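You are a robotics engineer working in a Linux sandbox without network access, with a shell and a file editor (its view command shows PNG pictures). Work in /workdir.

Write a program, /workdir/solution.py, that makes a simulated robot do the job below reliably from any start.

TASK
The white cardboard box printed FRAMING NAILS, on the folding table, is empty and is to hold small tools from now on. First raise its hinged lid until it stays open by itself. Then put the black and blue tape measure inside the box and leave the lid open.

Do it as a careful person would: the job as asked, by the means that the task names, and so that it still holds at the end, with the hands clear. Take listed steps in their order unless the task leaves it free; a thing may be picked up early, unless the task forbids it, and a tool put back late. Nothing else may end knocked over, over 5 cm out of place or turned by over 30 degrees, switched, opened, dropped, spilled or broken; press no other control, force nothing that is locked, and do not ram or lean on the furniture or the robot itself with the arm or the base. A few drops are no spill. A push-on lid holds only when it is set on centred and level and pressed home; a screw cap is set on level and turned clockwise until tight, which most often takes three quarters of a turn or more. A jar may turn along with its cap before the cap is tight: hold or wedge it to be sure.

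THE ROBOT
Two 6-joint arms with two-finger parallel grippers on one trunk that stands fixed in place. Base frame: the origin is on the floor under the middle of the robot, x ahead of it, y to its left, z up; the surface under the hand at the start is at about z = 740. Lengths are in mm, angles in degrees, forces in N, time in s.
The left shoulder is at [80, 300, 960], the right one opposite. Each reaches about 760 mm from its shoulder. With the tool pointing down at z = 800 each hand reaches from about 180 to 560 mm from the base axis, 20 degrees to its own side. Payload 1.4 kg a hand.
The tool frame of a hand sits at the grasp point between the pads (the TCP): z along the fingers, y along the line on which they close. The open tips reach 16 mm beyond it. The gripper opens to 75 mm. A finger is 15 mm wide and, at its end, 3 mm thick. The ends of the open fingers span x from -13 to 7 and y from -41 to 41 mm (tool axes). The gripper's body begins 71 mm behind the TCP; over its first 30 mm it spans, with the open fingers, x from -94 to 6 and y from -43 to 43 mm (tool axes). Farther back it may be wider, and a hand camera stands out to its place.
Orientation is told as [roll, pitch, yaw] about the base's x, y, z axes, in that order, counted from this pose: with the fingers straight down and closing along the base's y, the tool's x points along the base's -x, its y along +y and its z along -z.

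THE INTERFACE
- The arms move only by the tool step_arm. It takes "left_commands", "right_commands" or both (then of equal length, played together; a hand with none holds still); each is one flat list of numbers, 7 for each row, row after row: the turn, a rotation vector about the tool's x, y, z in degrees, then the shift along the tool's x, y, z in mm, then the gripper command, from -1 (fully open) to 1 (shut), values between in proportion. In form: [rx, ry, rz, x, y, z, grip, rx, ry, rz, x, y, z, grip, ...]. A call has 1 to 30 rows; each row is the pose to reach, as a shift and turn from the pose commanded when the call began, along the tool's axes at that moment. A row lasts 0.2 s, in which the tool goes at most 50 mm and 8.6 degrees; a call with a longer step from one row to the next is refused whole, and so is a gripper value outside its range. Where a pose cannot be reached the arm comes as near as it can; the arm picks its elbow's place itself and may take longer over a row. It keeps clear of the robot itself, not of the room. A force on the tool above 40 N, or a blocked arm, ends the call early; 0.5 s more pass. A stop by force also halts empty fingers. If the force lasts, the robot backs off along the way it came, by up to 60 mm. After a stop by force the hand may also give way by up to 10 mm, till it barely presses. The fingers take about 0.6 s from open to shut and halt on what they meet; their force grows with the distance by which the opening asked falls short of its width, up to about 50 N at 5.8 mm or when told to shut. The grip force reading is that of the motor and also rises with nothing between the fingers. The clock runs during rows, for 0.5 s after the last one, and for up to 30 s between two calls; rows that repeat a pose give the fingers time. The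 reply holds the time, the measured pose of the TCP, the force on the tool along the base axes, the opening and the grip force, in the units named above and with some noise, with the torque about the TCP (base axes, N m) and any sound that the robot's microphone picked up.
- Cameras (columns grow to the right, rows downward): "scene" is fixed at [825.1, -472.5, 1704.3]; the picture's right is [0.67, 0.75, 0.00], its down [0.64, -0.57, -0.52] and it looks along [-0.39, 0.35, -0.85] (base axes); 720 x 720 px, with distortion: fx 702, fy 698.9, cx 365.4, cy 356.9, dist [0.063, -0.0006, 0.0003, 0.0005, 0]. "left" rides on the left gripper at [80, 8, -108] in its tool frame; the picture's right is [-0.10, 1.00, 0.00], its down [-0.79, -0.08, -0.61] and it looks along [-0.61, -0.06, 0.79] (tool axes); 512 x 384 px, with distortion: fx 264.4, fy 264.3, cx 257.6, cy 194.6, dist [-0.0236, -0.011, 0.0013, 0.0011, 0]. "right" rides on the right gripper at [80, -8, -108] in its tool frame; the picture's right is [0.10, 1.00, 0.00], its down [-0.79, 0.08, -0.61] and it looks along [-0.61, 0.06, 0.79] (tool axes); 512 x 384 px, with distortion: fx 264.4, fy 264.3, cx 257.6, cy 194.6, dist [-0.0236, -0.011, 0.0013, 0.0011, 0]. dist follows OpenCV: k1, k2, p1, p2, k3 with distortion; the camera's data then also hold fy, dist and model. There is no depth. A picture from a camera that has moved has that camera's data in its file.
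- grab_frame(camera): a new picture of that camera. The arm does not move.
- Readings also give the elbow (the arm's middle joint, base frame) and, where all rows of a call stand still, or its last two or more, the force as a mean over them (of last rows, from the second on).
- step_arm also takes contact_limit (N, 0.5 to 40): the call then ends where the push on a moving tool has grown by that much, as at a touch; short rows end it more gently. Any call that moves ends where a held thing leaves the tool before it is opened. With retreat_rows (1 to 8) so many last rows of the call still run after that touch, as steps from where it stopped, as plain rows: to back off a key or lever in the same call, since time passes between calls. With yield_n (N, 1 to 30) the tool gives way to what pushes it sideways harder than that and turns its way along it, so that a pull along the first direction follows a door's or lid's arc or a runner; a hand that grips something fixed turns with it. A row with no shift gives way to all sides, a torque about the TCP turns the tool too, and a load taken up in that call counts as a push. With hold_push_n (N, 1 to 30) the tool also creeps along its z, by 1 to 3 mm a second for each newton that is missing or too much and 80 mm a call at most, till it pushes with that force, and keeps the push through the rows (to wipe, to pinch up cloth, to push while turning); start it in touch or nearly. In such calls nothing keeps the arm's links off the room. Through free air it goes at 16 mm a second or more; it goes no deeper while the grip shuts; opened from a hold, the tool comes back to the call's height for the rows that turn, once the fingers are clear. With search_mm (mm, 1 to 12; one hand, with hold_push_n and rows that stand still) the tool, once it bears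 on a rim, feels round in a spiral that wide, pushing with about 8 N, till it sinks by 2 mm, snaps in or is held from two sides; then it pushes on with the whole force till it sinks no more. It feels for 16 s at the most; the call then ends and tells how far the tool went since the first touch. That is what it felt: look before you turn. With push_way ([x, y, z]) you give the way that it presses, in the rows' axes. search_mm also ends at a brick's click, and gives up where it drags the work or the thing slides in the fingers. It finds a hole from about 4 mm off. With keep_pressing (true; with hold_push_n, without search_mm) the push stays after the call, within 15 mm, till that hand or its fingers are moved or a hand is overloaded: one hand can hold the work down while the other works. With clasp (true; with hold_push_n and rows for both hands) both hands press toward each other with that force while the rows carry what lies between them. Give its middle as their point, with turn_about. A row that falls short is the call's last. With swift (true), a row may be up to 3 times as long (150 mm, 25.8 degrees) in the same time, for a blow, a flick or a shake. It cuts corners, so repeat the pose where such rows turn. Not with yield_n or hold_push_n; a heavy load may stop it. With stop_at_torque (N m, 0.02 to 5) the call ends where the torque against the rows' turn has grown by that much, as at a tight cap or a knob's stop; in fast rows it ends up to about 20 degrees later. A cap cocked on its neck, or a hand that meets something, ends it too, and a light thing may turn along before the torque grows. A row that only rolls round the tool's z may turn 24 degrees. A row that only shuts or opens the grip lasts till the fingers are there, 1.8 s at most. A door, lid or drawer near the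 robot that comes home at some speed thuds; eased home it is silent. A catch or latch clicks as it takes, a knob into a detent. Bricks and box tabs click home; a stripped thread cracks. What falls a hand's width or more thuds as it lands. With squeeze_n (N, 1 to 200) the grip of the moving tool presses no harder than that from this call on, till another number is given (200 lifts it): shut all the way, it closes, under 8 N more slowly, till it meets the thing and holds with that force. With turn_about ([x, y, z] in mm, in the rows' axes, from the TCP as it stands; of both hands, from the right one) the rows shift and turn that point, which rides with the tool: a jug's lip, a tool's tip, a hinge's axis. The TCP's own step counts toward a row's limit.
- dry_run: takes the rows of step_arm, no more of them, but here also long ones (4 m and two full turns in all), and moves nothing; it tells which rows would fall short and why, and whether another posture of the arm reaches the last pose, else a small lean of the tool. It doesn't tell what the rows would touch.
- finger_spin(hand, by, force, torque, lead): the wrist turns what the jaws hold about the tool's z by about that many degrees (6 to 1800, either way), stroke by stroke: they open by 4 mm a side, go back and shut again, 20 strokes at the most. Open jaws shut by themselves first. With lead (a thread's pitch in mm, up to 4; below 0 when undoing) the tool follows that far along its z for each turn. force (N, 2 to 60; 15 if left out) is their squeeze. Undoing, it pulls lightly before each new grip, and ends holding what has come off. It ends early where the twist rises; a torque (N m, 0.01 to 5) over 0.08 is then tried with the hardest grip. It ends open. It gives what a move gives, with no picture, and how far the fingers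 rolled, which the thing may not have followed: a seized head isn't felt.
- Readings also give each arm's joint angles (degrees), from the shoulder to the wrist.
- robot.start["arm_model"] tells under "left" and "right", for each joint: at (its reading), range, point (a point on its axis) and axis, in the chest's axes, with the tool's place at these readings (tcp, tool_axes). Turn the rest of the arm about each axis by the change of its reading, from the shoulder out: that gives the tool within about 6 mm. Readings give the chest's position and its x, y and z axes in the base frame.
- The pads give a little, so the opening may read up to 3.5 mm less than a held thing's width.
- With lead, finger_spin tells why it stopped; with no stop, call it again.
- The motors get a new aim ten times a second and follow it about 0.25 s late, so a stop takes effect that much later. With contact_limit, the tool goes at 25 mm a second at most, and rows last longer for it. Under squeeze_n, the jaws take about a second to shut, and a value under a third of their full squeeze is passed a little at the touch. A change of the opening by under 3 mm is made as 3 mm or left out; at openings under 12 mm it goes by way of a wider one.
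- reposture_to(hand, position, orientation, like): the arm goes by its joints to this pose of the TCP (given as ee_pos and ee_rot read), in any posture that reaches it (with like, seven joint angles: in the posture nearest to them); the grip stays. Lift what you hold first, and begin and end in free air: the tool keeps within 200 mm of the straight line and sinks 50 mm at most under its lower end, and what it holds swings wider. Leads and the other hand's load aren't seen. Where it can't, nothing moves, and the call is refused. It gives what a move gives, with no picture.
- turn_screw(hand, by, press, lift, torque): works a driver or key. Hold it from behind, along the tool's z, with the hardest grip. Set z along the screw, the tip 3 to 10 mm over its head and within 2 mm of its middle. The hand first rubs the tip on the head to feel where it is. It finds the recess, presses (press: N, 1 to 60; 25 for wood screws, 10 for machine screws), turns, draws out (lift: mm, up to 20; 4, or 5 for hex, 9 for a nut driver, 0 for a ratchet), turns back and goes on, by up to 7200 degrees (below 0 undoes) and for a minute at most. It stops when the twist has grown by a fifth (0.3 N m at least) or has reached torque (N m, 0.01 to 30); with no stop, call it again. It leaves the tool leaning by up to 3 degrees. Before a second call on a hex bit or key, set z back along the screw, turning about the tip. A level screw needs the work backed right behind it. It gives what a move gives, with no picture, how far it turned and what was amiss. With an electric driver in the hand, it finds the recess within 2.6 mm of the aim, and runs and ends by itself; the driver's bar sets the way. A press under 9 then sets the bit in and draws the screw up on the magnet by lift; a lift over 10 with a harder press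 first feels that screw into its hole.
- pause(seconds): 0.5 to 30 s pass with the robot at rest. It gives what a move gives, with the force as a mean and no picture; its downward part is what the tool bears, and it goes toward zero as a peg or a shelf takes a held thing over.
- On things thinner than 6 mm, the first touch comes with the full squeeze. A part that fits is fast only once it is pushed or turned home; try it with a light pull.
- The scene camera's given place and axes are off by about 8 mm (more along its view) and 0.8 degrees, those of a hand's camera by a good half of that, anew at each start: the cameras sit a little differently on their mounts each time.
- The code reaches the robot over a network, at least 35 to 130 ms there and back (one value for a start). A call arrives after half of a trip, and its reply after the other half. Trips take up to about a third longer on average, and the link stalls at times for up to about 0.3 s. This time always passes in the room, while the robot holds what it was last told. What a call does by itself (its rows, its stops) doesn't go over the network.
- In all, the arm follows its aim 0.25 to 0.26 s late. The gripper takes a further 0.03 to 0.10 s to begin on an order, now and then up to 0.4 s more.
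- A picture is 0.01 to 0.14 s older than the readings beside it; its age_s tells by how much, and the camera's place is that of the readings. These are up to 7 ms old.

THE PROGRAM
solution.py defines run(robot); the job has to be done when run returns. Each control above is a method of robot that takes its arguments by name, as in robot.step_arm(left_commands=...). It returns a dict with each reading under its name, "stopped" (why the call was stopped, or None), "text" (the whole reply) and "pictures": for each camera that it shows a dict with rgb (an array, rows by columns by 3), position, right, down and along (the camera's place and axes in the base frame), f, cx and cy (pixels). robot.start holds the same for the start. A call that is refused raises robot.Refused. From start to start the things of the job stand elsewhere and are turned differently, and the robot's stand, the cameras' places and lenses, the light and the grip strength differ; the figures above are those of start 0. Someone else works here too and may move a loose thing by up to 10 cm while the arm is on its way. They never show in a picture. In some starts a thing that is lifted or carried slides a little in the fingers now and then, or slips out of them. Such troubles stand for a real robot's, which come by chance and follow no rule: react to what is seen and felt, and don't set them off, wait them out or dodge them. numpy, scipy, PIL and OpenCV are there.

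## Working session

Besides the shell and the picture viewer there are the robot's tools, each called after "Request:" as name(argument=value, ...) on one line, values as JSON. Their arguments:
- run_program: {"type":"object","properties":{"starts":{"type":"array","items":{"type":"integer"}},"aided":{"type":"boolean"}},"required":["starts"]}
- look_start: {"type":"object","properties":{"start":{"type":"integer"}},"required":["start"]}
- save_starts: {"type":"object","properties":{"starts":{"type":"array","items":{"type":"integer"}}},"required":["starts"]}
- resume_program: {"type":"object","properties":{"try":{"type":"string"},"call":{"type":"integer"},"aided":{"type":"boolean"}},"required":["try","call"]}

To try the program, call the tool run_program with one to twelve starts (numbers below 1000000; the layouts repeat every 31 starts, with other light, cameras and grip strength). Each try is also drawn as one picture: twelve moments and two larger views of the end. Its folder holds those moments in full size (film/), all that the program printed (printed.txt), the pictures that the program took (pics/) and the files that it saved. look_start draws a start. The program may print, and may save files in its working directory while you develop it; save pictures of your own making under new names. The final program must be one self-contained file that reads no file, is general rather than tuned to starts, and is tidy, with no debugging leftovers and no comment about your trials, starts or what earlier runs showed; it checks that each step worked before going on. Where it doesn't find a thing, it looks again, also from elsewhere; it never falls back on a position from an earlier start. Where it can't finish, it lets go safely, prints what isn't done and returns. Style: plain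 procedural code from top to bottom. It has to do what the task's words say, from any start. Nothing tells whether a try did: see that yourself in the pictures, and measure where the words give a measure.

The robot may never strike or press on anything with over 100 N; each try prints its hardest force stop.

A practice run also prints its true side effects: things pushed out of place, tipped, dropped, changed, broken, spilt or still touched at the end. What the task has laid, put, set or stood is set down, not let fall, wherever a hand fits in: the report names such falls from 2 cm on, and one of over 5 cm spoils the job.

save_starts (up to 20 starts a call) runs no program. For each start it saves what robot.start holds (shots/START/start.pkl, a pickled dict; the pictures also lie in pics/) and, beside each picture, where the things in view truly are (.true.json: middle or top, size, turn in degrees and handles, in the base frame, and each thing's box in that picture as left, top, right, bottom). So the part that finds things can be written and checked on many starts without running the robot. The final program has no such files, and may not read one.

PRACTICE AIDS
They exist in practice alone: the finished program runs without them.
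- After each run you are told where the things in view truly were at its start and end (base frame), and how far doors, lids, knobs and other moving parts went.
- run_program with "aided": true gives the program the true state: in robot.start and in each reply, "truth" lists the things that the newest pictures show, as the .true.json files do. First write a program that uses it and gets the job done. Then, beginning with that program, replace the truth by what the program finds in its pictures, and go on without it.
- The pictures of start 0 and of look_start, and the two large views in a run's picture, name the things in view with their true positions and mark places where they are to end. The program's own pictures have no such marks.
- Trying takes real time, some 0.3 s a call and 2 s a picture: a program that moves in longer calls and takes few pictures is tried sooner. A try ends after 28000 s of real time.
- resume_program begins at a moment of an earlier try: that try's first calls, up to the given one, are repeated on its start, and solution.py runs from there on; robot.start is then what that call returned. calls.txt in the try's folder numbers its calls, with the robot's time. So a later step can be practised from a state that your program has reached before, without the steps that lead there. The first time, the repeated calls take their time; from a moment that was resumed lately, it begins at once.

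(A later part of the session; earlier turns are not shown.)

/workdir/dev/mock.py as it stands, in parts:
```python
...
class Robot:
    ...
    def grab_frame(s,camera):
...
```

View /workdir/runs/024_start333/film.png

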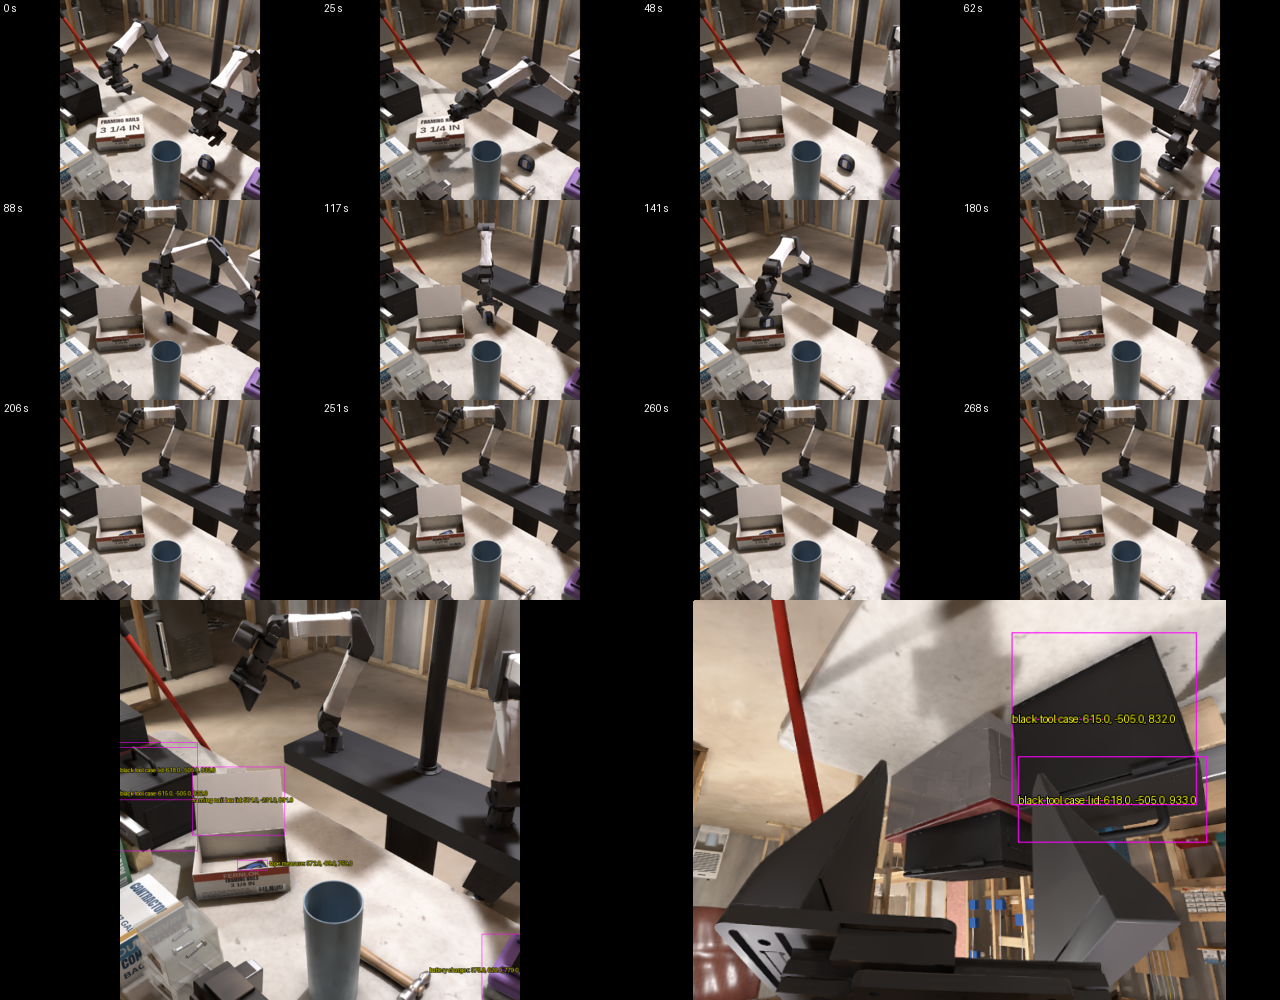

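```bash
cd /workdir/dev && cat sheet.py; python - <<'EOF'
import cv2,numpy as np
d='/workdir/runs/024_start333/pics/'
a=[cv2.resize(cv2.imread(d+n+'_scene.png')[230:560,90:420],(495,495),interpolation=cv2.INTER_CUBIC) for n in('058','074','083','090')]
b=[cv2.resize(cv2.imread(d+n+'_right.png'),(495,371)) for n in('062','064','092','103','115','118','121','129')]
cv2.imwrite('z.png',np.vstack([np.hstack(a),np.hstack(b[:4]),np.hstack(b[4:])]))
EOF
```

```text
import sys,glob,cv2,numpy as np
run,s=int(sys.argv[1]),int(sys.argv[2]); d=f'/workdir/runs/{run:03d}_start{s}/pics/'
fs=sorted(glob.glob(d+'*.png')); print([f.split('/')[-1][:-4] for f in fs])
pick=[f for a in sys.argv[3:] for f in fs if f.split('/')[-1].startswith(a)]
ims=[]
for f in pick:
    im=cv2.imread(f); k=min(512/im.shape[1],420/im.shape[0]); im=cv2.resize(im,None,fx=k,fy=k,interpolation=cv2.INTER_AREA)
    c=np.zeros((420,512,3),np.uint8); c[:im.shape[0],:im.shape[1]]=im; cv2.putText(c,f.split('/')[-1][:-4],(5,20),0,0.6,(0,255,255),2); ims.append(c)
if ims:
    while len(ims)%3: ims.append(ims[0]*0)
    cv2.imwrite('z.png',np.vstack([np.hstack(ims[i:i+3]) for i in range(0,len(ims),3)]))
```

View /workdir/dev/z.png

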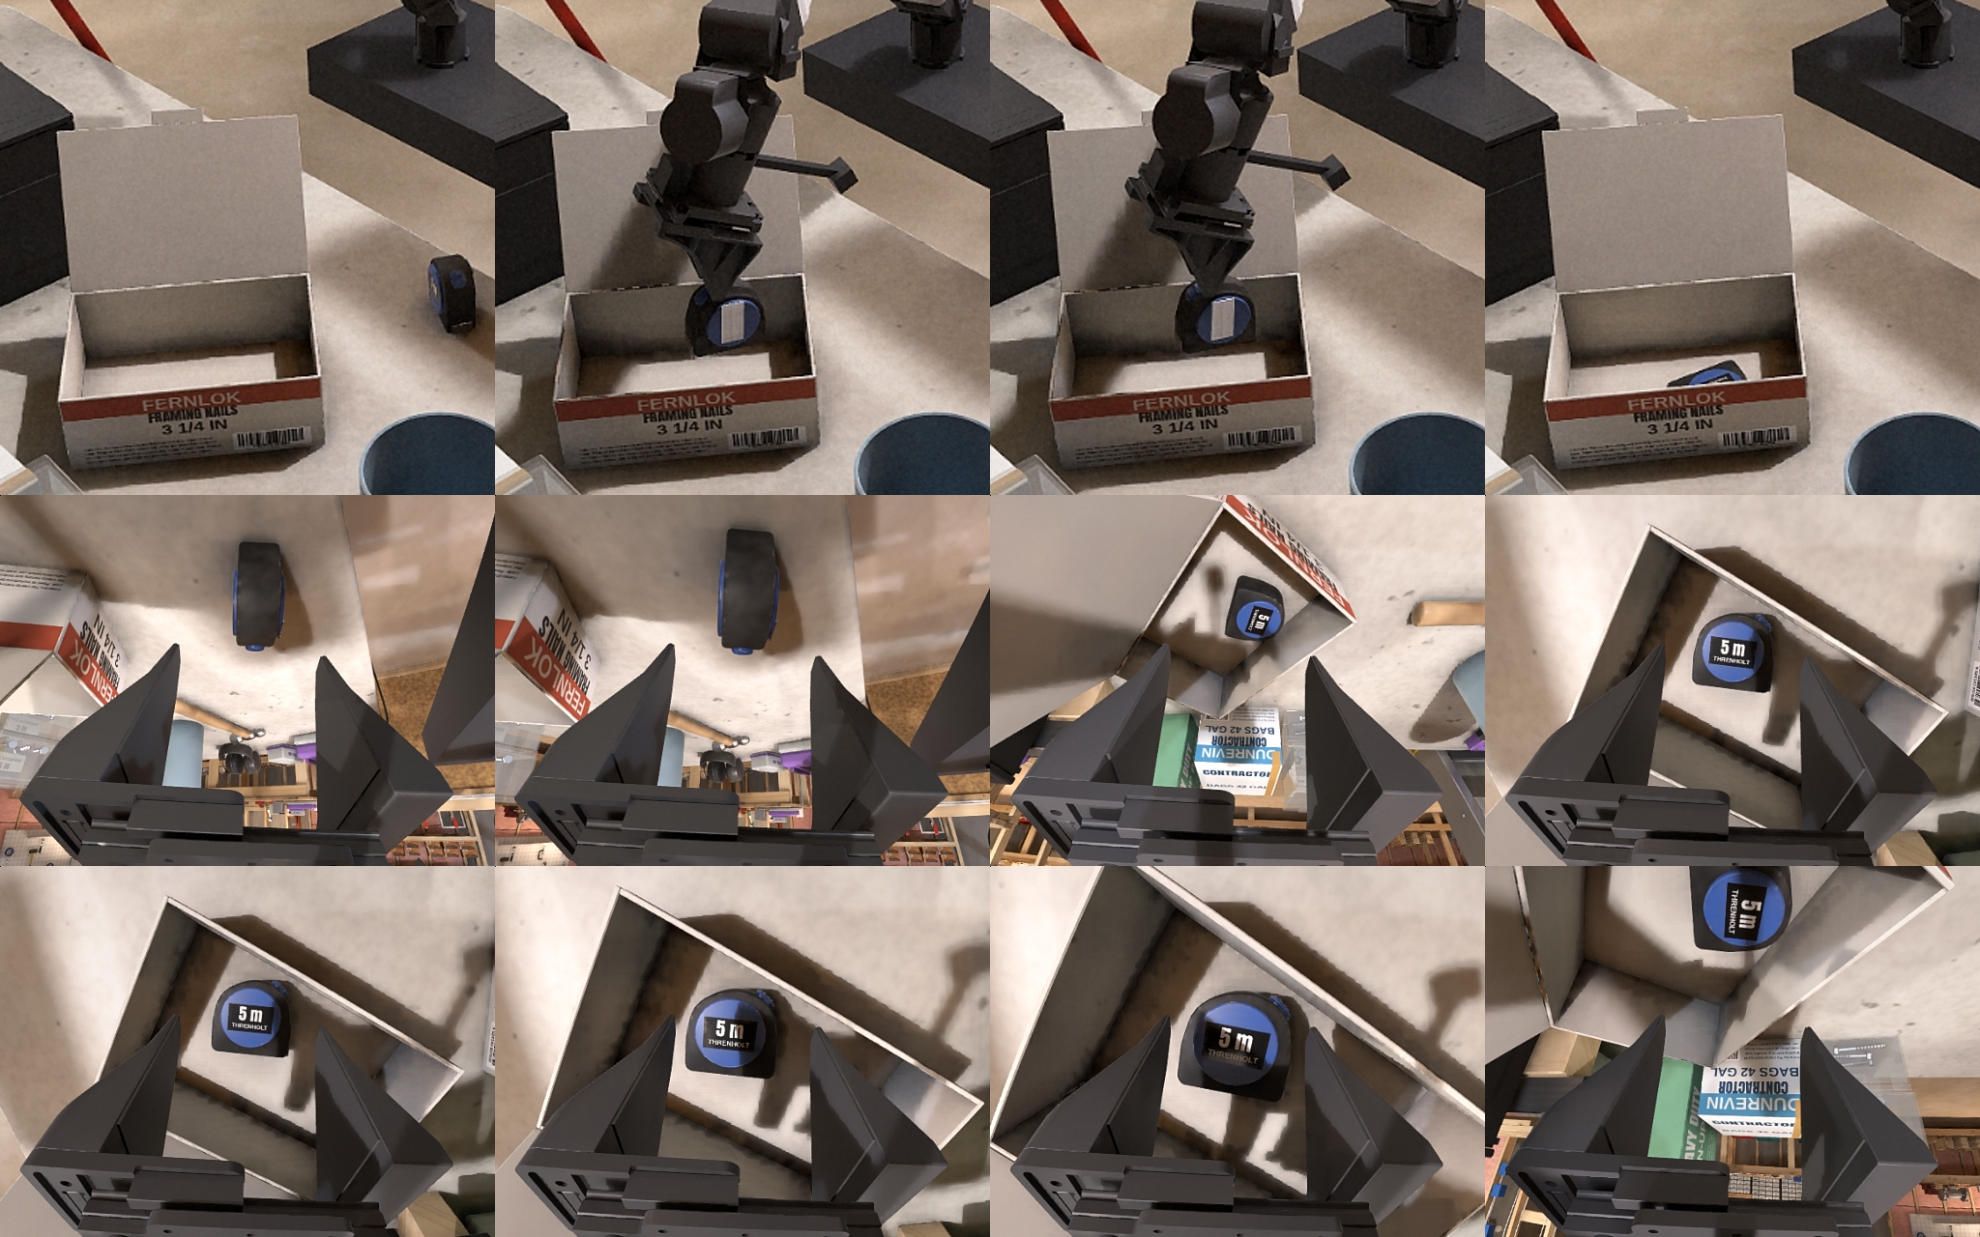

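```bash
cd /workdir && cat > solution.py <<'EOF'
def run(robot):
    s = robot.start
    print(s['text'][:700])
    r = robot.grab_frame(camera='right')
    for t in r.get('truth') or []:
        if 'tape' in t['name'] or t['name'] == 'framing nail box':
            print({k: t[k] for k in t if k in ('name', 'centre', 'yaw', 'tilt')})
EOF
for s in 023_start234 024_start236 024_start237 024_start238 024_start271; do echo == $s; python - $s <<'EOF'
import sys
L=[l.split() for l in open('/workdir/runs/'+sys.argv[1]+'/calls.txt')]
t0=0;o=[]
for n,t,_,k in L:
    o.append(('%s:[pic]'%n if k=='grab_frame' else '%.1f'%(float(t)-t0))); t0=float(t)
print(' '.join(o[11:]))
EOF
done
```

```text
== 023_start234
12:[pic] 13:[pic] 2.1 1.1 16:[pic] 2.0 6.6 0.7 1.0 4.6 22:[pic] 10.1 0.7 25:[pic] 2.5 27:[pic] 3.7 1.7 2.0 5.9 32:[pic] 2.6 1.2 1.2 6.9 37:[pic] 9.8 2.8 40:[pic] 2.2 42:[pic] 4.2 0.8 0.8 1.7 1.9 2.6 1.7 7.0 1.4 52:[pic] 9.8 2.0 55:[pic] 2.3 57:[pic] 3.2 0.8 1.9 1.9 7.2 2.2 0.8 65:[pic] 5.7 0.8 0.8 0.8 0.7 0.8 0.8 0.7 0.8 2.4 2.6 1.7 78:[pic] 5.6 80:[pic]
== 024_start236
12:[pic] 2.3 14:[pic] 3.4 0.9 1.8 2.4 2.5 20:[pic] 2.0 1.9 0.8 0.7 0.8 0.8 0.8 0.8 2.0 2.4 1.4 32:[pic] 6.3 34:[pic] 6.4 0.8 37:[pic] 38:[pic] 1.9 1.1 41:[pic] 1.9 6.4 1.0 5.5 46:[pic] 10.0 3.0 49:[pic] 2.4 51:[pic] 4.3 1.8 2.4 6.3 0.8 57:[pic] 6.2 0.8 0.8 0.8 0.8 0.8 0.8 0.8 0.8 2.0 2.6 1.7 70:[pic] 6.6 72:[pic]
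== 024_start237
12:[pic] 1.5 14:[pic] 4.4 16:[pic] 3.8 18:[pic] 9.4 20:[pic] 21:[pic] 1.9 1.0 0.9 25:[pic] 2.1 6.7 0.8 1.1 5.1 31:[pic] 10.4 1.2 34:[pic] 2.2 36:[pic] 3.5 1.8 2.6 2.4 2.4 7.0 1.0 44:[pic] 10.9 1.2 47:[pic] 2.4 49:[pic] 3.5 1.9 2.5 2.0 2.2 7.1 1.3 57:[pic] 10.9 1.3 0.8 61:[pic] 2.4 63:[pic] 3.5 1.8 2.4 7.0 1.7 69:[pic] 6.0 0.9 0.8 0.9 0.8 1.7 2.6 1.9 78:[pic] 7.0 80:[pic]
== 024_start238
12:[pic] 13:[pic] 1.6 1.0 0.7 17:[pic] 1.8 6.4 1.0 7.0 0.9 23:[pic] 8.5 0.9 26:[pic] 3.2 28:[pic] 4.1 1.8 2.6 1.2 2.3 4.9 0.8 36:[pic] 5.9 0.8 0.8 0.7 0.8 1.6 2.6 1.5 45:[pic] 7.0 0.8 48:[pic]
== 024_start271
12:[pic] 2.1 1.3 0.8 16:[pic] 2.1 0.8 6.4 1.2 7.1 0.8 23:[pic] 9.3 25:[pic] 2.3 27:[pic] 3.7 1.8 3.1 2.6 2.6 6.4 34:[pic] 10.7 1.4 0.8 38:[pic] 3.3 40:[pic] 4.0 0.8 1.2 0.8 2.0 8.5 1.8 6.1 49:[pic] 2.5 51:[pic] 3.6 1.8 2.8 1.3 6.6 57:[pic] 10.4 1.6 0.8 61:[pic] 3.4 0.8 0.8 65:[pic] 4.1 0.8 0.9 0.8 2.0 8.4 1.0 0.9 5.8 75:[pic] 2.5 77:[pic] 3.6 1.8 2.8 2.8 82:[pic] 3.0 1.9 0.8 0.8 0.9 0.8 2.4 2.4 1.8 92:[pic] 8.0 94:[pic] 10.2 0.8 97:[pic] 2.2 99:[pic] 3.9 1.9 2.4 5.0 104:[pic] 6.0 0.9 0.8 0.8 0.8 1.6 2.6 1.6 113:[pic] 6.9 115:[pic]
```

Request:
resume_program(try="024_start333", call=64, aided=true)

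```text
start 333: the program ran to its end; ended at 136 s after 1 calls; force stops 0; side effects: tape is still touched; picture: runs/025_start333/film.png
truly, at the start (base frame, mm): framing nail box lid middle [585.0, -124.0, 826.0], turned to -0.0 degrees (shut 0.0, open 125.0); tape measure middle [436.0, 313.0, 773.0], turned -82.0 degrees; hammer middle [565.0, 270.0, 756.0], turned 94.0 degrees; blue water beaker middle [675.0, 290.0, 870.0], turned 90.0 degrees; framing nail box middle [584.0, -125.0, 782.0], turned 142.0 degrees; black tool case lid middle [618.0, -505.0, 933.0], turned to -0.0 degrees (shut 0.0, open 115.0); black tool case middle [615.0, -505.0, 832.0], turned 87.0 degrees; battery charger middle [375.0, 620.0, 779.0], turned 98.0 degrees; battery pack middle [539.0, 653.0, 766.0], turned 110.0 degrees; spirit level middle [750.0, -500.0, 854.0], turned 91.0 degrees; level rest block middle [750.0, -505.0, 784.0], turned 91.0 degrees
truly, at the end (base frame, mm): framing nail box lid middle [509.0, -221.0, 896.0], turned to 118.8 degrees (shut 0.0, open 125.0); tape measure middle [558.0, -108.0, 777.0], turned -20.0 degrees; framing nail box middle [583.0, -126.0, 782.0], turned 142.0 degrees; two-inch lag screw middle [840.0, 8.0, 831.0], turned 2.0 degrees; three-inch lag screw middle [826.0, 49.0, 750.0], turned 96.0 degrees; two-inch lag screw middle [843.0, 65.0, 831.0], turned 4.0 degrees; contractor bag box middle [890.0, -105.0, 800.0], turned 90.0 degrees; battery charger middle [375.0, 620.0, 779.0], turned 98.0 degrees; two-inch lag screw middle [859.0, 41.0, 831.0], turned 179.0 degrees; three-inch lag screw middle [854.0, 37.0, 750.0], turned -82.0 degrees; short lag screw tub middle [865.0, 45.0, 856.0],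 turned 87.0 degrees; long lag screw tub lid middle [869.0, 45.0, 816.0], turned to -0.0 degrees (shut 0.0, open 115.0); long lag screw tub middle [865.0, 45.0, 775.0], turned 94.0 degrees; short lag screw tub lid middle [869.0, 45.0, 897.0], turned to -0.0 degrees (shut 0.0, open 115.0); clean-up bag box middle [905.0, -230.0, 875.0], turned 98.0 degrees; three-inch lag screw middle [885.0, 50.0, 750.0], turned -65.0 degrees
truly, parts that move: framing nail box lid turns from 0 (shut) to 125 (open) degrees: -0 at the start, -0 to 118.8 on the way, 118.8 at the end; black tool case lid turns from 0 (shut) to 115 (open) degrees: -0 at the start, -0 to -0 on the way, -0 at the end; short lag screw tub lid turns from 0 (shut) to 115 (open) degrees: -0 at the start, -0 to -0 on the way, -0 at the end; long lag screw tub lid turns from 0 (shut) to 115 (open) degrees: -0 at the start, -0 to -0 on the way, -0 at the end
time: 136.3
left_ee_pos: [241.6, 482.1, 1041.8]
left_ee_rot: [0.1, -35.5, 44.9]
left_force: [0.6, 0.0, -1.5]
left_ft_torque: [-0.05, 0.06, -0.04]
left_opening: 74.6
left_grip_force: 0.0
left_joint angles: [-45.1, -24.8, 0.0, 114.1, 55.2, 90.0, -0.2]
left_elbow: [-3.9, 236.0, 1199.9]
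right_ee_pos: [562.0, -101.4, 831.1]
right_ee_rot: [1.6, -31.7, -16.2]
right_force: [5.1, 1.8, 6.0]
right_ft_torque: [0.02, -0.01, -0.01]
right_opening: 31.2
right_grip_force: 55.1
right_joint angles: [24.7, 50.2, 0.0, 69.0, 34.9, 108.9, 36.1]
right_elbow: [262.0, -207.1, 1129.1]
right joints allow a turn about the tool's z of: [80.0, -160.0]
chest position: [-0.2, -0.1, 959.9]
chest axes: [[1.0, 0.0, 0.0001], [0
{'name': 'tape measure', 'centre': [558.0, -108.0, 777.0], 'yaw': -20.0, 'tilt': 0}
{'name': 'framing nail box', 'centre': [583.0, -126.0, 782.0], 'yaw': 142.0, 'tilt': 0}
```

Request:
resume_program(try="024_start238", call=31, aided=true)

```text
start 238: the program ran to its end; ended at 67 s after 1 calls; force stops 0; side effects: tape is still touched; picture: runs/026_start238/film.png
truly, at the start (base frame, mm): framing nail box lid middle [466.0, -124.0, 826.0], turned to -0.0 degrees (shut 0.0, open 125.0); tape measure middle [659.0, 164.0, 773.0], turned 34.0 degrees; framing nail box middle [465.0, -126.0, 782.0], turned 156.0 degrees; black tool case lid middle [363.0, -582.0, 933.0], turned to -0.0 degrees (shut 0.0, open 115.0); black tool case middle [361.0, -580.0, 832.0], turned 42.0 degrees; spirit level middle [460.0, -672.0, 854.0], turned 46.0 degrees; level rest block middle [456.0, -675.0, 784.0], turned 46.0 degrees
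truly, at the end (base frame, mm): framing nail box lid middle [415.0, -241.0, 896.0], turned to 119.1 degrees (shut 0.0, open 125.0); tape measure middle [630.0, 170.0, 777.0], turned 34.0 degrees; framing nail box inside top [464.0, -130.0, 743.0], turned 156.0 degrees; black tool case lid middle [363.0, -582.0, 933.0], turned to -0.0 degrees (shut 0.0, open 115.0); black tool case middle [361.0, -580.0, 832.0], turned 42.0 degrees; lag screw case lid middle [143.0, -759.0, 1012.0], turned to -0.0 degrees (shut 0.0, open 115.0); lag screw case middle [141.0, -757.0, 963.0], turned 41.0 degrees; hammer middle [873.0, 4.0, 756.0], turned 49.0 degrees; cordless drill chuck middle [337.0, -795.0, 950.0], turned to 0.0 degrees (shut 0.0, open 360.0); spirit level middle [460.0, -672.0, 854.0], turned 46.0 degrees; framing nail box middle [464.0, -130.0, 782.0], turned 156.0 degrees; parts organiser lid middle [126.0, -790.0, 916.0], turned to -0.0 degrees (shut 0.0, open 115.0); level rest block middle [456.0, -675.0, 784.0], turned 46.0 degrees; parts organiser middle [124.0, -788.0, 825.0], turned 48.0 degrees; blue water beaker middle [965.0, -60.0, 870.0], turned 45.0 degrees; cordless drill middle [315.0, -891.0, 886.0], turned 77.0 degrees
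truly, parts that move: framing nail box lid turns from 0 (shut) to 125 (open) degrees: -0 at the start, -0 to 119.1 on the way, 119.1 at the end; black tool case lid turns from 0 (shut) to 115 (open) degrees: -0 at the start, -0 to -0 on the way, -0 at the end; lag screw case lid turns from 0 (shut) to 115 (open) degrees: -0 at the start, -0 to -0 on the way, -0 at the end; parts organiser lid turns from 0 (shut) to 115 (open) degrees: -0 at the start, -0 to -0 on the way, -0 at the end; cordless drill chuck turns from 0 (shut) to 360 (open) degrees: 0 at the start, 0 to 0 on the way, 0 at the end
time: 66.5
left_ee_pos: [663.3, 160.0, 837.6]
left_ee_rot: [-15.9, -28.2, 40.4]
left_force: [-2.4, 0.8, -1.7]
left_ft_torque: [0.05, -0.11, 0.08]
left_opening: 31.7
left_grip_force: 57.5
left_joint angles: [13.3, 73.8, 0.0, 23.1, 53.0, 101.8, 46.5]
left_elbow: [326.0, 237.0, 1034.2]
right_ee_pos: [242.8, -482.9, 1040.8]
right_ee_rot: [-0.3, -35.1, -45.0]
right_force: [0.1, 0.9, -0.9]
right_ft_torque: [-0.01, 0.0, 0.01]
right_opening: 75.0
right_grip_force: 0.1
right_joint angles: [-44.8, -24.2, 0.0, 113.7, 55.3, 90.4, 0.2]
right_elbow: [-2.0, -237.9, 1201.1]
left joints allow a turn about the tool's z of: [0.0, -70.0]
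chest position: [0.1, 0.0, 960.0]
chest axes: [[1.0, 0.0, -0.0001], [0.0, 
{'name': 'tape measure', 'centre': [630.0, 170.0, 777.0], 'yaw': 34.0, 'tilt': 8}
{'name': 'framing nail box', 'centre': [464.0, -130.0, 782.0], 'yaw': 156.0, 'tilt': 0}
```

```bash
cd /workdir/dev && cat ../runs/026_start238/printed.txt | head -30; python - <<'EOF'
import cv2,glob,numpy as np
fs=sorted(glob.glob('/workdir/runs/024_start242/pics/*.png'))[-2:]
print(fs)
cv2.imwrite('z.png',np.hstack([cv2.resize(cv2.imread(f),(int(480*cv2.imread(f).shape[1]/cv2.imread(f).shape[0]),480)) for f in fs]))
EOF
```

```text
time: 66.5
left_ee_pos: [663.3, 160.0, 837.6]
left_ee_rot: [-15.9, -28.2, 40.4]
left_force: [-2.4, 0.8, -1.7]
left_ft_torque: [0.05, -0.11, 0.08]
left_opening: 31.7
left_grip_force: 57.5
left_joint angles: [13.3, 73.8, 0.0, 23.1, 53.0, 101.8, 46.5]
left_elbow: [326.0, 237.0, 1034.2]
right_ee_pos: [242.8, -482.9, 1040.8]
right_ee_rot: [-0.3, -35.1, -45.0]
right_force: [0.1, 0.9, -0.9]
right_ft_torque: [-0.01, 0.0, 0.01]
right_opening: 75.0
right_grip_force: 0.1
right_joint angles: [-44.8, -24.2, 0.0, 113.7, 55.3, 90.4, 0.2]
right_elbow: [-2.0, -237.9, 1201.1]
left joints allow a turn about the tool's z of: [0.0, -70.0]
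chest position: [0.1, 0.0, 960.0]
chest axes: [[1.0, 0.0, -0.0001], [0.0, 
{'name': 'tape measure', 'centre': [630.0, 170.0, 777.0], 'yaw': 34.0, 'tilt': 8}
{'name': 'framing nail box', 'centre': [464.0, -130.0, 782.0], 'yaw': 156.0, 'tilt': 0}
['/workdir/runs/024_start242/pics/050_right.png', '/workdir/runs/024_start242/pics/053_scene.png']
```

View /workdir/dev/z.png

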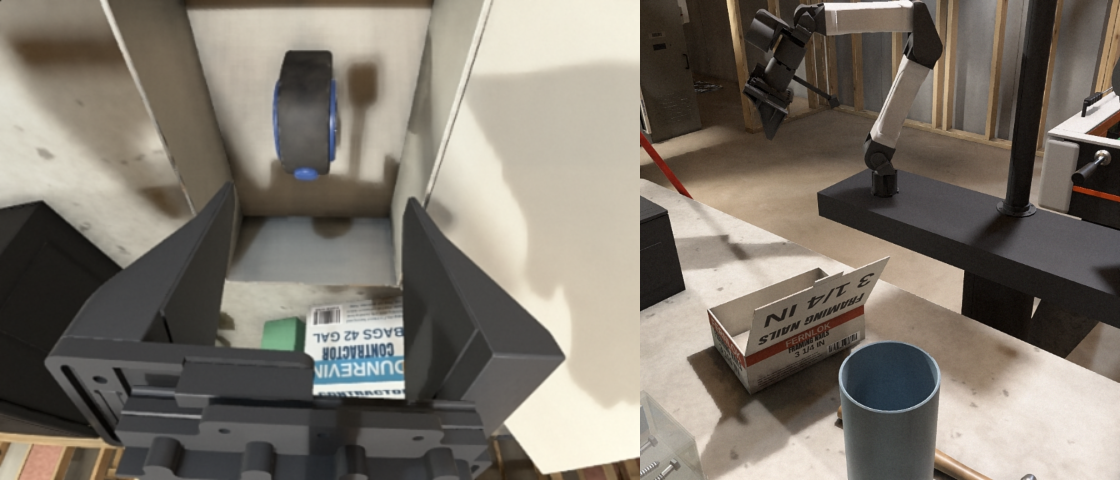

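Request:
resume_program(try="024_start238", call=30, aided=true)

```text
start 238: the program ran to its end; ended at 64 s after 1 calls; force stops 0; side effects: tape is still touched; picture: runs/027_start238/film.png
truly, at the start (base frame, mm): framing nail box lid middle [466.0, -124.0, 826.0], turned to -0.0 degrees (shut 0.0, open 125.0); tape measure middle [659.0, 164.0, 773.0], turned 34.0 degrees; framing nail box middle [465.0, -126.0, 782.0], turned 156.0 degrees; black tool case lid middle [363.0, -582.0, 933.0], turned to -0.0 degrees (shut 0.0, open 115.0); black tool case middle [361.0, -580.0, 832.0], turned 42.0 degrees; spirit level middle [460.0, -672.0, 854.0], turned 46.0 degrees; level rest block middle [456.0, -675.0, 784.0], turned 46.0 degrees
truly, at the end (base frame, mm): framing nail box lid middle [415.0, -241.0, 896.0], turned to 119.1 degrees (shut 0.0, open 125.0); tape measure middle [661.0, 163.0, 776.0], turned 34.0 degrees; framing nail box inside top [464.0, -130.0, 743.0], turned 156.0 degrees; black tool case lid middle [363.0, -582.0, 933.0], turned to -0.0 degrees (shut 0.0, open 115.0); black tool case middle [361.0, -580.0, 832.0], turned 42.0 degrees; lag screw case lid middle [143.0, -759.0, 1012.0], turned to -0.0 degrees (shut 0.0, open 115.0); hammer middle [873.0, 4.0, 756.0], turned 49.0 degrees; lag screw case middle [141.0, -757.0, 963.0], turned 41.0 degrees; cordless drill chuck middle [337.0, -795.0, 950.0], turned to 0.0 degrees (shut 0.0, open 360.0); spirit level middle [460.0, -672.0, 854.0], turned 46.0 degrees; parts organiser lid middle [126.0, -790.0, 916.0], turned to -0.0 degrees (shut 0.0, open 115.0); framing nail box middle [464.0, -130.0, 782.0], turned 156.0 degrees; level rest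 block middle [456.0, -675.0, 784.0], turned 46.0 degrees; blue water beaker middle [965.0, -60.0, 870.0], turned 45.0 degrees; parts organiser middle [124.0, -788.0, 825.0], turned 48.0 degrees; cordless drill middle [315.0, -891.0, 886.0], turned 77.0 degrees
truly, parts that move: framing nail box lid turns from 0 (shut) to 125 (open) degrees: -0 at the start, -0 to 119.1 on the way, 119.1 at the end; black tool case lid turns from 0 (shut) to 115 (open) degrees: -0 at the start, -0 to -0 on the way, -0 at the end; lag screw case lid turns from 0 (shut) to 115 (open) degrees: -0 at the start, -0 to -0 on the way, -0 at the end; parts organiser lid turns from 0 (shut) to 115 (open) degrees: -0 at the start, -0 to -0 on the way, -0 at the end; cordless drill chuck turns from 0 (shut) to 360 (open) degrees: 0 at the start, 0 to 0 on the way, 0 at the end
time: 63.9
left_ee_pos: [664.6, 159.0, 799.7]
left_ee_rot: [-16.8, -28.9, 40.7]
left_force: [-7.5, 2.4, 1.1]
left_mean force: [-4.78, 0.88, 1.08]
left_ft_torque: [0.07, -0.08, 0.02]
left_opening: 31.7
left_grip_force: 57.9
left_joint angles: [13.4, 71.2, 0.0, 37.4, 40.3, 101.8, 46.5]
left_elbow: [323.0, 237.0, 1045.0]
right_ee_pos: [242.5, -483.0, 1040.6]
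right_ee_rot: [-0.3, -35.1, -45.0]
right_force: [-1.3, 0.7, -0.1]
right_mean force: [-0.27, 1.08, -0.7]
right_ft_torque: [0.05, 0.0, -0.02]
right_opening: 75.0
right_grip_force: 0.0
right_joint angles: [-44.8, -24.2, 0.0, 113.8, 55.3, 90.4, 0.2]
right_elbow: [-3.0, -238.1, 1201.0]
left joints allow a turn about the tool's z of: [20.0, -70.0
{'name': 'tape measure', 'centre': [661.0, 163.0, 776.0], 'yaw': 34.0, 'tilt': 11}
{'name': 'framing nail box', 'centre': [464.0, -130.0, 782.0], 'yaw': 156.0, 'tilt': 0}
```

```bash
cd /workdir/dev; cp ../solution.py probe.py; cp final_v2.py ../solution.py; ls ../runs/027_start238/pics ../runs/026_start238/pics; python - <<'EOF'
import cv2,glob,numpy as np
a=sorted(glob.glob('/workdir/runs/024_start238/pics/*_left.png'))
print(a)
fs=[sorted(glob.glob('/workdir/runs/%s/pics/000_left.png'%r)+glob.glob('/workdir/runs/%s/film/*'%r))[-1] for r in('027_start238','026_start238')]
print(fs)
EOF
```

```text
../runs/026_start238/pics:
041_right.json
041_right.png

../runs/027_start238/pics:
040_right.json
040_right.png
['/workdir/runs/024_start238/pics/000_left.png', '/workdir/runs/024_start238/pics/007_left.png', '/workdir/runs/024_start238/pics/010_left.png', '/workdir/runs/024_start238/pics/015_left.png', '/workdir/runs/024_start238/pics/032_left.png', '/workdir/runs/024_start238/pics/034_left.png', '/workdir/runs/024_start238/pics/056_left.png']
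['/workdir/runs/027_start238/film/11_64s.png', '/workdir/runs/026_start238/film/11_67s.png']
```

```bash
cd /workdir; md5sum solution.py dev/final_v2.py; wc -l solution.py dev/src/*; cat dev/src/f_job.py
```

```text
7e146b4bd7ae481792578b7dabc5a4a6  solution.py
7e146b4bd7ae481792578b7dabc5a4a6  dev/final_v2.py
  1439 solution.py
    80 dev/src/a_head.py
   176 dev/src/b_vis.py
   161 dev/src/b_zbox.py
   133 dev/src/c_tape.py
   406 dev/src/d_plan.py
    68 dev/src/d_ztall.py
   111 dev/src/e_move.py
   320 dev/src/f_job.py
  2894 total

# ---------------------------------------------------------------- looking

def survey(world):
    """Draw both arms in, and take pictures of the table from each hand on the way."""
    pictures = []
    for hand in HANDS:
        for swing in (-20, 45):
            travel(world, hand, arm_frames(hand, folded(hand, swing))[:2], FULL_OPENING)
            pictures.append(snap(world, hand))
    return pictures


def view_from_hand(world, spot, far=280):
    """A picture of the spot from a hand that goes over it, or None."""
    view = plan_view(world, spot, far)
    return snap(world, view[0]) if view and reach_out(world, *view, FULL_OPENING) else None


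def spots_round(near):
    """Places to look at, one after the other, for something that should be near a point."""
    spots = grid((280, 430, 580), range(-360, 361, 180), [TABLE + 30])
    return [np.r_[near[:2], TABLE + 30], *spots[np.argsort(np.linalg.norm(spots - near, axis=1))]]


def arms_in_front(world):
    return [part for hand in HANDS for part in arm_blocks(world, hand)]


def look_for_box(world, scene, pictures):
    """Find the box in the scene's picture, in the others or else from a hand; tells whether it was found."""
    before = world['box']
    box = find_box(scene, before, arms_in_front(world))
    world['scene_shows_box'] = bool(box)
    for picture in pictures:
        box = box or find_shut_box(picture, TABLE_MIDDLE, 450)
    for spot in [] if box else spots_round(box_middle(before) if before else TABLE_MIDDLE)[:4 if before else None]:
        picture = view_from_hand(world, spot + 20 * Z, 480)
        box = picture and (find_shut_box(picture, spot, 300) or before and read_open_box_from_hand(picture, before))
        if box:
            break
    dbg(world, 'box', dbg_box(world, box))
    world['box'] = box or before
    return bool(box)


def tape_is_in_box(world):
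    return bool(world['tape']) and in_box(world['box'], world['tape']['at'])


def saw_tape(world, tape):
    world['tape'] = tape
    if tape:
        world['tape_seen_at'] = tape['at']
    dbg(world, 'tape', dbg_tape(world, tape))
    return tape


def look_for_tape(world, scene):
    """Find the tape measure in the scene's picture or else from a hand; a hidden one is taken to have stayed."""
    if world['tape']:
        return saw_tape(world, find_tape(scene, world['tape']['at'], 130) or world['tape'])
    if saw_tape(world, find_tape(scene, TABLE_MIDDLE, 450, ruled_out=world['ruled_out'])):
        return world['tape']
    in_the_box = [box_middle(world['box']) - 50 * Z] if lid_is_open(world['box']) else []
    first, *others = spots_round(world['tape_seen_at'])
    for spot in [first] + in_the_box + others:
        picture = view_from_hand(world, spot)
        if picture and saw_tape(world, find_tape(picture, spot, 200)):
            return world['tape']
    return None


def box_has_stayed(world):
    """Look whether the box is still where it was, and if not, take note of its new place."""
    box = find_box(snap(world, 'scene'), world['box'], arms_in_front(world))
    dbg(world, 'stay', dbg_box(world, box))
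    if box and box_has_moved(world['box'], box):
        world['box'] = box
        return False
    return True


# ---------------------------------------------------------------- raising the lid

def shift_box(world, shift):
    """Correct the box's place by what a hand has measured, and the scene camera's with it if it gave that place."""
    world['box'] = dict(world['box'], at=world['box']['at'] + shift)
    if world['scene_shows_box']:
        world['scene_shift'] = world['scene_shift'] + shift
        world['tape'] = world['tape'] and dict(world['tape'], at=world['tape']['at'] + shift)


def raise_lid(world):
    """Hook the shut fingertips under the tab and take it round the hinge; gives up where something is amiss."""
    box, plan = world['box'], plan_lid(world)
    if not plan:
        return
    hand, origin, skew = plan['hand'], box['at'], np.eye(3)
    dbg(world, hand, 'lid plan %.1f %s' % (plan['cost'], np.round(plan['dbg'], 1)))
    if not reach_out(world, hand, plan['look'], 0):
        return
    count, seen_origin, seen_axes = read_lid_from_hand(snap(world, hand), box)
    if count >= 25:
        position, skew = world['pose'][hand][0], lid_axes(box) @ seen_axes.T
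        origin = position + skew @ (seen_origin - position)
    elif box['lid'] < 20:
        return
    dbg(world, hand, 'lettering %d off %s skew %.1f' % (count, (origin - box['at']).round(), angle_between(skew, np.eye(3))))
    if np.linalg.norm(origin - box['at']) > 65 or angle_between(skew, np.eye(3)) > 14 or not box_has_stayed(world):
        return
    shift_box(world, (origin - box['at']) * [1, 1, 0])
    axes = skew.T @ box_axes(box) @ plan['axes']
    outside, under, *arc, away = [(origin + box_axes(box) @ place, axes) for place in plan['places']]
    above = (outside[0] + 50 * Z, axes)
    if not (move(world, hand, [above], 0) and move(world, hand, [outside], 0) and settle(world, hand, outside, 0, 3)
            and box_has_stayed(world)):
        move(world, hand, [above], 0)
        return
    if not (move(world, hand, [under], 0, 10) and settle(world, hand, under, 0, 2.5)):
        move(world, hand, [outside, above], 0)
        return
    if move(world, hand, arc, 0, 14):
        move(world, hand, [away], 0)
        world['box'] = dict(world['box'], lid=LID_AIM)
    else:
        move(world, hand, [(world['pose'][hand][0] - 60 * axes[:, 2], axes)], 0)
        world['box'] = find_box(snap(world, 'scene'), world['box'], arms_in_front(world)) or world['box']


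# ---------------------------------------------------------------- carrying the tape measure

def aim_at_tape(world, take):
    """Look at the tape measure from the hand, then again from nearer; gives the pose to grip it in, or None."""
    hand, (point, across, width) = take['hand'], grip_on(world['tape'])
    twist, standing = take['heading'] - across, width < 50
    looks = ((55, 1.0, 0.65), (25, 0.6, 0)) if standing else ((55, 1.0, 0.65), (25, 1.0, 0.4), (15, 0.8, 0))
    for allowed, trust, share in looks:
        ground = TABLE + BOX_FLOOR * take['from_box']
        if not saw_tape(world, find_tape(snap(world, hand), point, 130, ground, expected=world['tape'])):
            world['ruled_out'].append(point)
            world['missed'].append((hand, world['pose'][hand][1]))
            return None
        new_point, new_across, new_width = grip_on(world['tape'])
        turned = (new_across - across + 90) % 180 - 90
        if np.linalg.norm(new_point - point) > allowed or abs(turned) > 25 or new_width != width:
            return None
        point, across = point + trust * (new_point - point), across + 0.6 * turned
        axes = pointing(across + twist, take['tilt'], take['lean'])
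        if share:
            nearer = (point + share * way_out(axes, take['from_box']), axes)
            move(world, hand, [nearer], FULL_OPENING, 15)
            settle(world, hand, nearer, FULL_OPENING, 5)
    return point, axes


def take_tape(world):
    """Grip the tape measure where it is; gives the plan by which it is held, or None."""
    for _ in range(4):
        take = world['tape'] and plan_take(world)
        if not take or take['cost'] >= 100:
            return None
        hand, axes = take['hand'], pointing(take['heading'], take['tilt'], take['lean'])
        out = way_out(axes, take['from_box'])
        look = (grip_on(world['tape'])[0] + out, axes)
        dbg(world, hand, 'take %.1f heading %.0f tilt %.0f lean %.0f inside %s' % (take['cost'], take['heading'], take['tilt'], take['lean'], take['inside']))
        if not reach_out(world, hand, look, FULL_OPENING):
            world['missed'].append((hand, axes))
            return None
        grip = aim_at_tape(world, take)
        if not grip:
            move(world, hand, [look], FULL_OPENING, 15)
            continue
        if move(world, hand, [grip], FULL_OPENING, 8) and settle(world, hand, grip, FULL_OPENING, 4):
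            move(world, hand, [world['pose'][hand]], 0, rest=3)
            dbg(world, hand, 'gripped %.1f err %s' % (world['opening'][hand], (world['pose'][hand][0] - grip[0]).round(1)))
            if -8 < world['opening'][hand] - take['width'] < (15 if take['width'] < 50 else 5):
                world.update(holder=hand, tape=None, set_down=False, ruled_out=[], missed=[])
                return take
            move(world, hand, [world['pose'][hand]], FULL_OPENING, rest=3)
        dbg(world, hand, 'MISSED %s' % [l for l in world['reply']['text'].splitlines() if 'reach' in l])
        world['missed'].append((hand, axes))
        move(world, hand, [(grip[0] + out, grip[1])], FULL_OPENING, 15)
    return None


def still_held(world):
    """Whether the tape measure is still between the fingers; if not, it has to be looked for below them."""
    hand = world['holder']
    if hand and world['reply']['stopped']:
        move(world, hand, [world['pose'][hand]], 0, rest=2)
    if hand and world['opening'][hand] < 15:
        dbg(world, hand, 'LOST')
        world.update(holder=None, tape_seen_at=world['pose'][hand][0])
    return bool(world['holder'])


def feel_down(world, hand, pose):
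    """Lower the held tape measure till the tool no longer follows; tells how far above the pose that is."""
    move(world, hand, [(pose[0] + 15 * Z, pose[1])], 0, 8, contact_limit=14)
    lag = 0
    for _ in range(30):
        height = world['pose'][hand][0][2]
        if lag > 11 or height < pose[0][2] - 25 or not still_held(world):
            break
        move(world, hand, [(np.r_[pose[0][:2], height - 5], pose[1])], 0)
        sunk = height - world['pose'][hand][0][2]
        lag = lag + 5 - sunk if sunk < 2.5 else 0
        dbg(world, hand, 'down %.1f sunk %.1f fz %.1f' % (world['pose'][hand][0][2] - pose[0][2], sunk, world['reply'][hand + '_force'][2]))
    return world['pose'][hand][0][2] - pose[0][2]


def let_go(world, take, inside):
    """Ease off from the tape measure that has been set down, open the fingers and draw back."""
    hand, opening = take['hand'], min(take['width'] + LET_GO, FULL_OPENING)
    position, axes = world['pose'][hand]
    move(world, hand, [(position + 7 * Z, axes)], 0)
    move(world, hand, [world['pose'][hand]], opening, rest=3)
    world.update(holder=None, set_down=True, tape_seen_at=position)
    dbg(world, hand, 'let go')
    move(world, hand, [(world['pose'][hand][0] + way_out(axes, inside), axes)], opening, 12)


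def set_down(world, take, pose, inside):
    """Bring the tape measure over the pose and set it down there; tells whether that was done."""
    hand, out = take['hand'], (pose[0] + way_out(pose[1], inside), pose[1])
    if not (travel(world, hand, out, 0) and still_held(world) and box_has_stayed(world)):
        return False
    if not inside:
        move(world, hand, [(pose[0] + LIFT_OFF * Z, pose[1])], 0, 15)
    if still_held(world) and feel_down(world, hand, pose) < 35 and still_held(world):
        let_go(world, take, inside)
        return True
    move(world, hand, [out], 0, 15)
    return False


def carry_tape(world):
    """Take the tape measure and set it down in the box, or on the way there, and look whether it is there."""
    take = take_tape(world)
    if not take:
        return
    hand, (position, axes) = take['hand'], world['pose'][take['hand']]
    cost, pose, inside = plan_put(world, take)
    lift = [(position + (OVER_RIM if take['from_box'] else LIFT_OFF) * Z, axes)]
    if not move(world, hand, lift, 0, 12) and still_held(world):
        move(world, hand, lift, 0, 6)
    for attempt in range(5):
        if not still_held(world):
            return
        if cost >= 100 or attempt >= 3:
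            pose, inside = (position, axes), take['from_box']
        dbg(world, hand, 'put %.1f inside %s open %.1f' % (cost, inside, world['opening'][hand]))
        if set_down(world, take, pose, inside):
            spot = world['tape_seen_at'] - 12 * Z
            picture = view_from_hand(world, spot)
            tape = picture and find_tape(picture, spot, 70, TABLE + BOX_FLOOR * inside)
            saw_tape(world, tape and dict(tape, at=np.r_[spot[:2], tape['at'][2]]))
            return
        cost, pose, inside = plan_put(world, take)
    if still_held(world):
        feel_down(world, hand, (np.r_[world['pose'][hand][0][:2], position[2]], world['pose'][hand][1]))
        let_go(world, take, True)


# ---------------------------------------------------------------- the job

def new_world(robot):
    """Everything that is known about the robot and the table, to begin with."""
    world = {'robot': robot, 'pose': {}, 'opening': {}, 'holder': None, 'set_down': False, 'box': None, 'tape': None,
             'tape_seen_at': TABLE_MIDDLE, 'ruled_out': [], 'missed': [], 'tall': [],
             'scene_shift': np.zeros(3), 'scene_shows_box': False,
             'lead': {hand: np.zeros(6) for hand in HANDS},
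             'parked': {hand: arm_frames(hand, folded(hand, 45))[:2] for hand in HANDS},
             'finger_match': {hand: -(MOUNT_ERRORS ** 2).sum(1) / 5000 for hand in HANDS}}
    pictures = note(world, robot.start)['pictures']
    world['eye'] = np.asarray(pictures['scene']['position'], float)
    world['mount'] = {hand: seen_from(pictures[hand], *world['pose'][hand]) for hand in HANDS}
    return world


def take_stock(world, pictures):
    """Put both arms away and look at the table; gives what is still to be done, or None."""
    for hand in HANDS:
        park(world, hand)
    scene = snap(world, 'scene')
    if not look_for_box(world, scene, pictures):
        return 'the box was not found'
    if not tape_is_in_box(world):
        look_for_tape(world, scene)
    if pictures:
        world['tall'] = map_tall_things(world, pictures + [scene])
    world['bare'] = bare_spots(world, scene)
    if not lid_is_open(world['box']):
        return 'the lid is not open' + ('' if tape_is_in_box(world) else ' and the tape measure is not in the box')
    if not tape_is_in_box(world):
        return 'the tape measure is not in the box' if world['tape'] else 'the tape measure was not found'
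    return None if world['set_down'] else 'the tape measure fell into the box and was not set down'


def lid_would_hinder(world):
    """Whether the tape measure stands where the raised lid would keep the hands from it."""
    now = plan_take(world)
    return not now['inside'] and now['cost'] < plan_take(with_lid_open(world))['cost'] - 2


def run(robot):
    world = new_world(robot)
    pictures = [corrected(world, hand, robot.start['pictures'][hand]) for hand in HANDS]
    undone = take_stock(world, pictures + survey(world))
    for _ in range(12):
        if not undone or undone.endswith('not found'):
            break
        if lid_is_open(world['box']) or (world['tape'] and not world['set_down'] and lid_would_hinder(world)):
            carry_tape(world)
        else:
            raise_lid(world)
        undone = take_stock(world, [])
    dbg_end(world, undone)
    print(f'Not done: {undone}.' if undone else 'The lid is open and the tape measure is in the box.')
```

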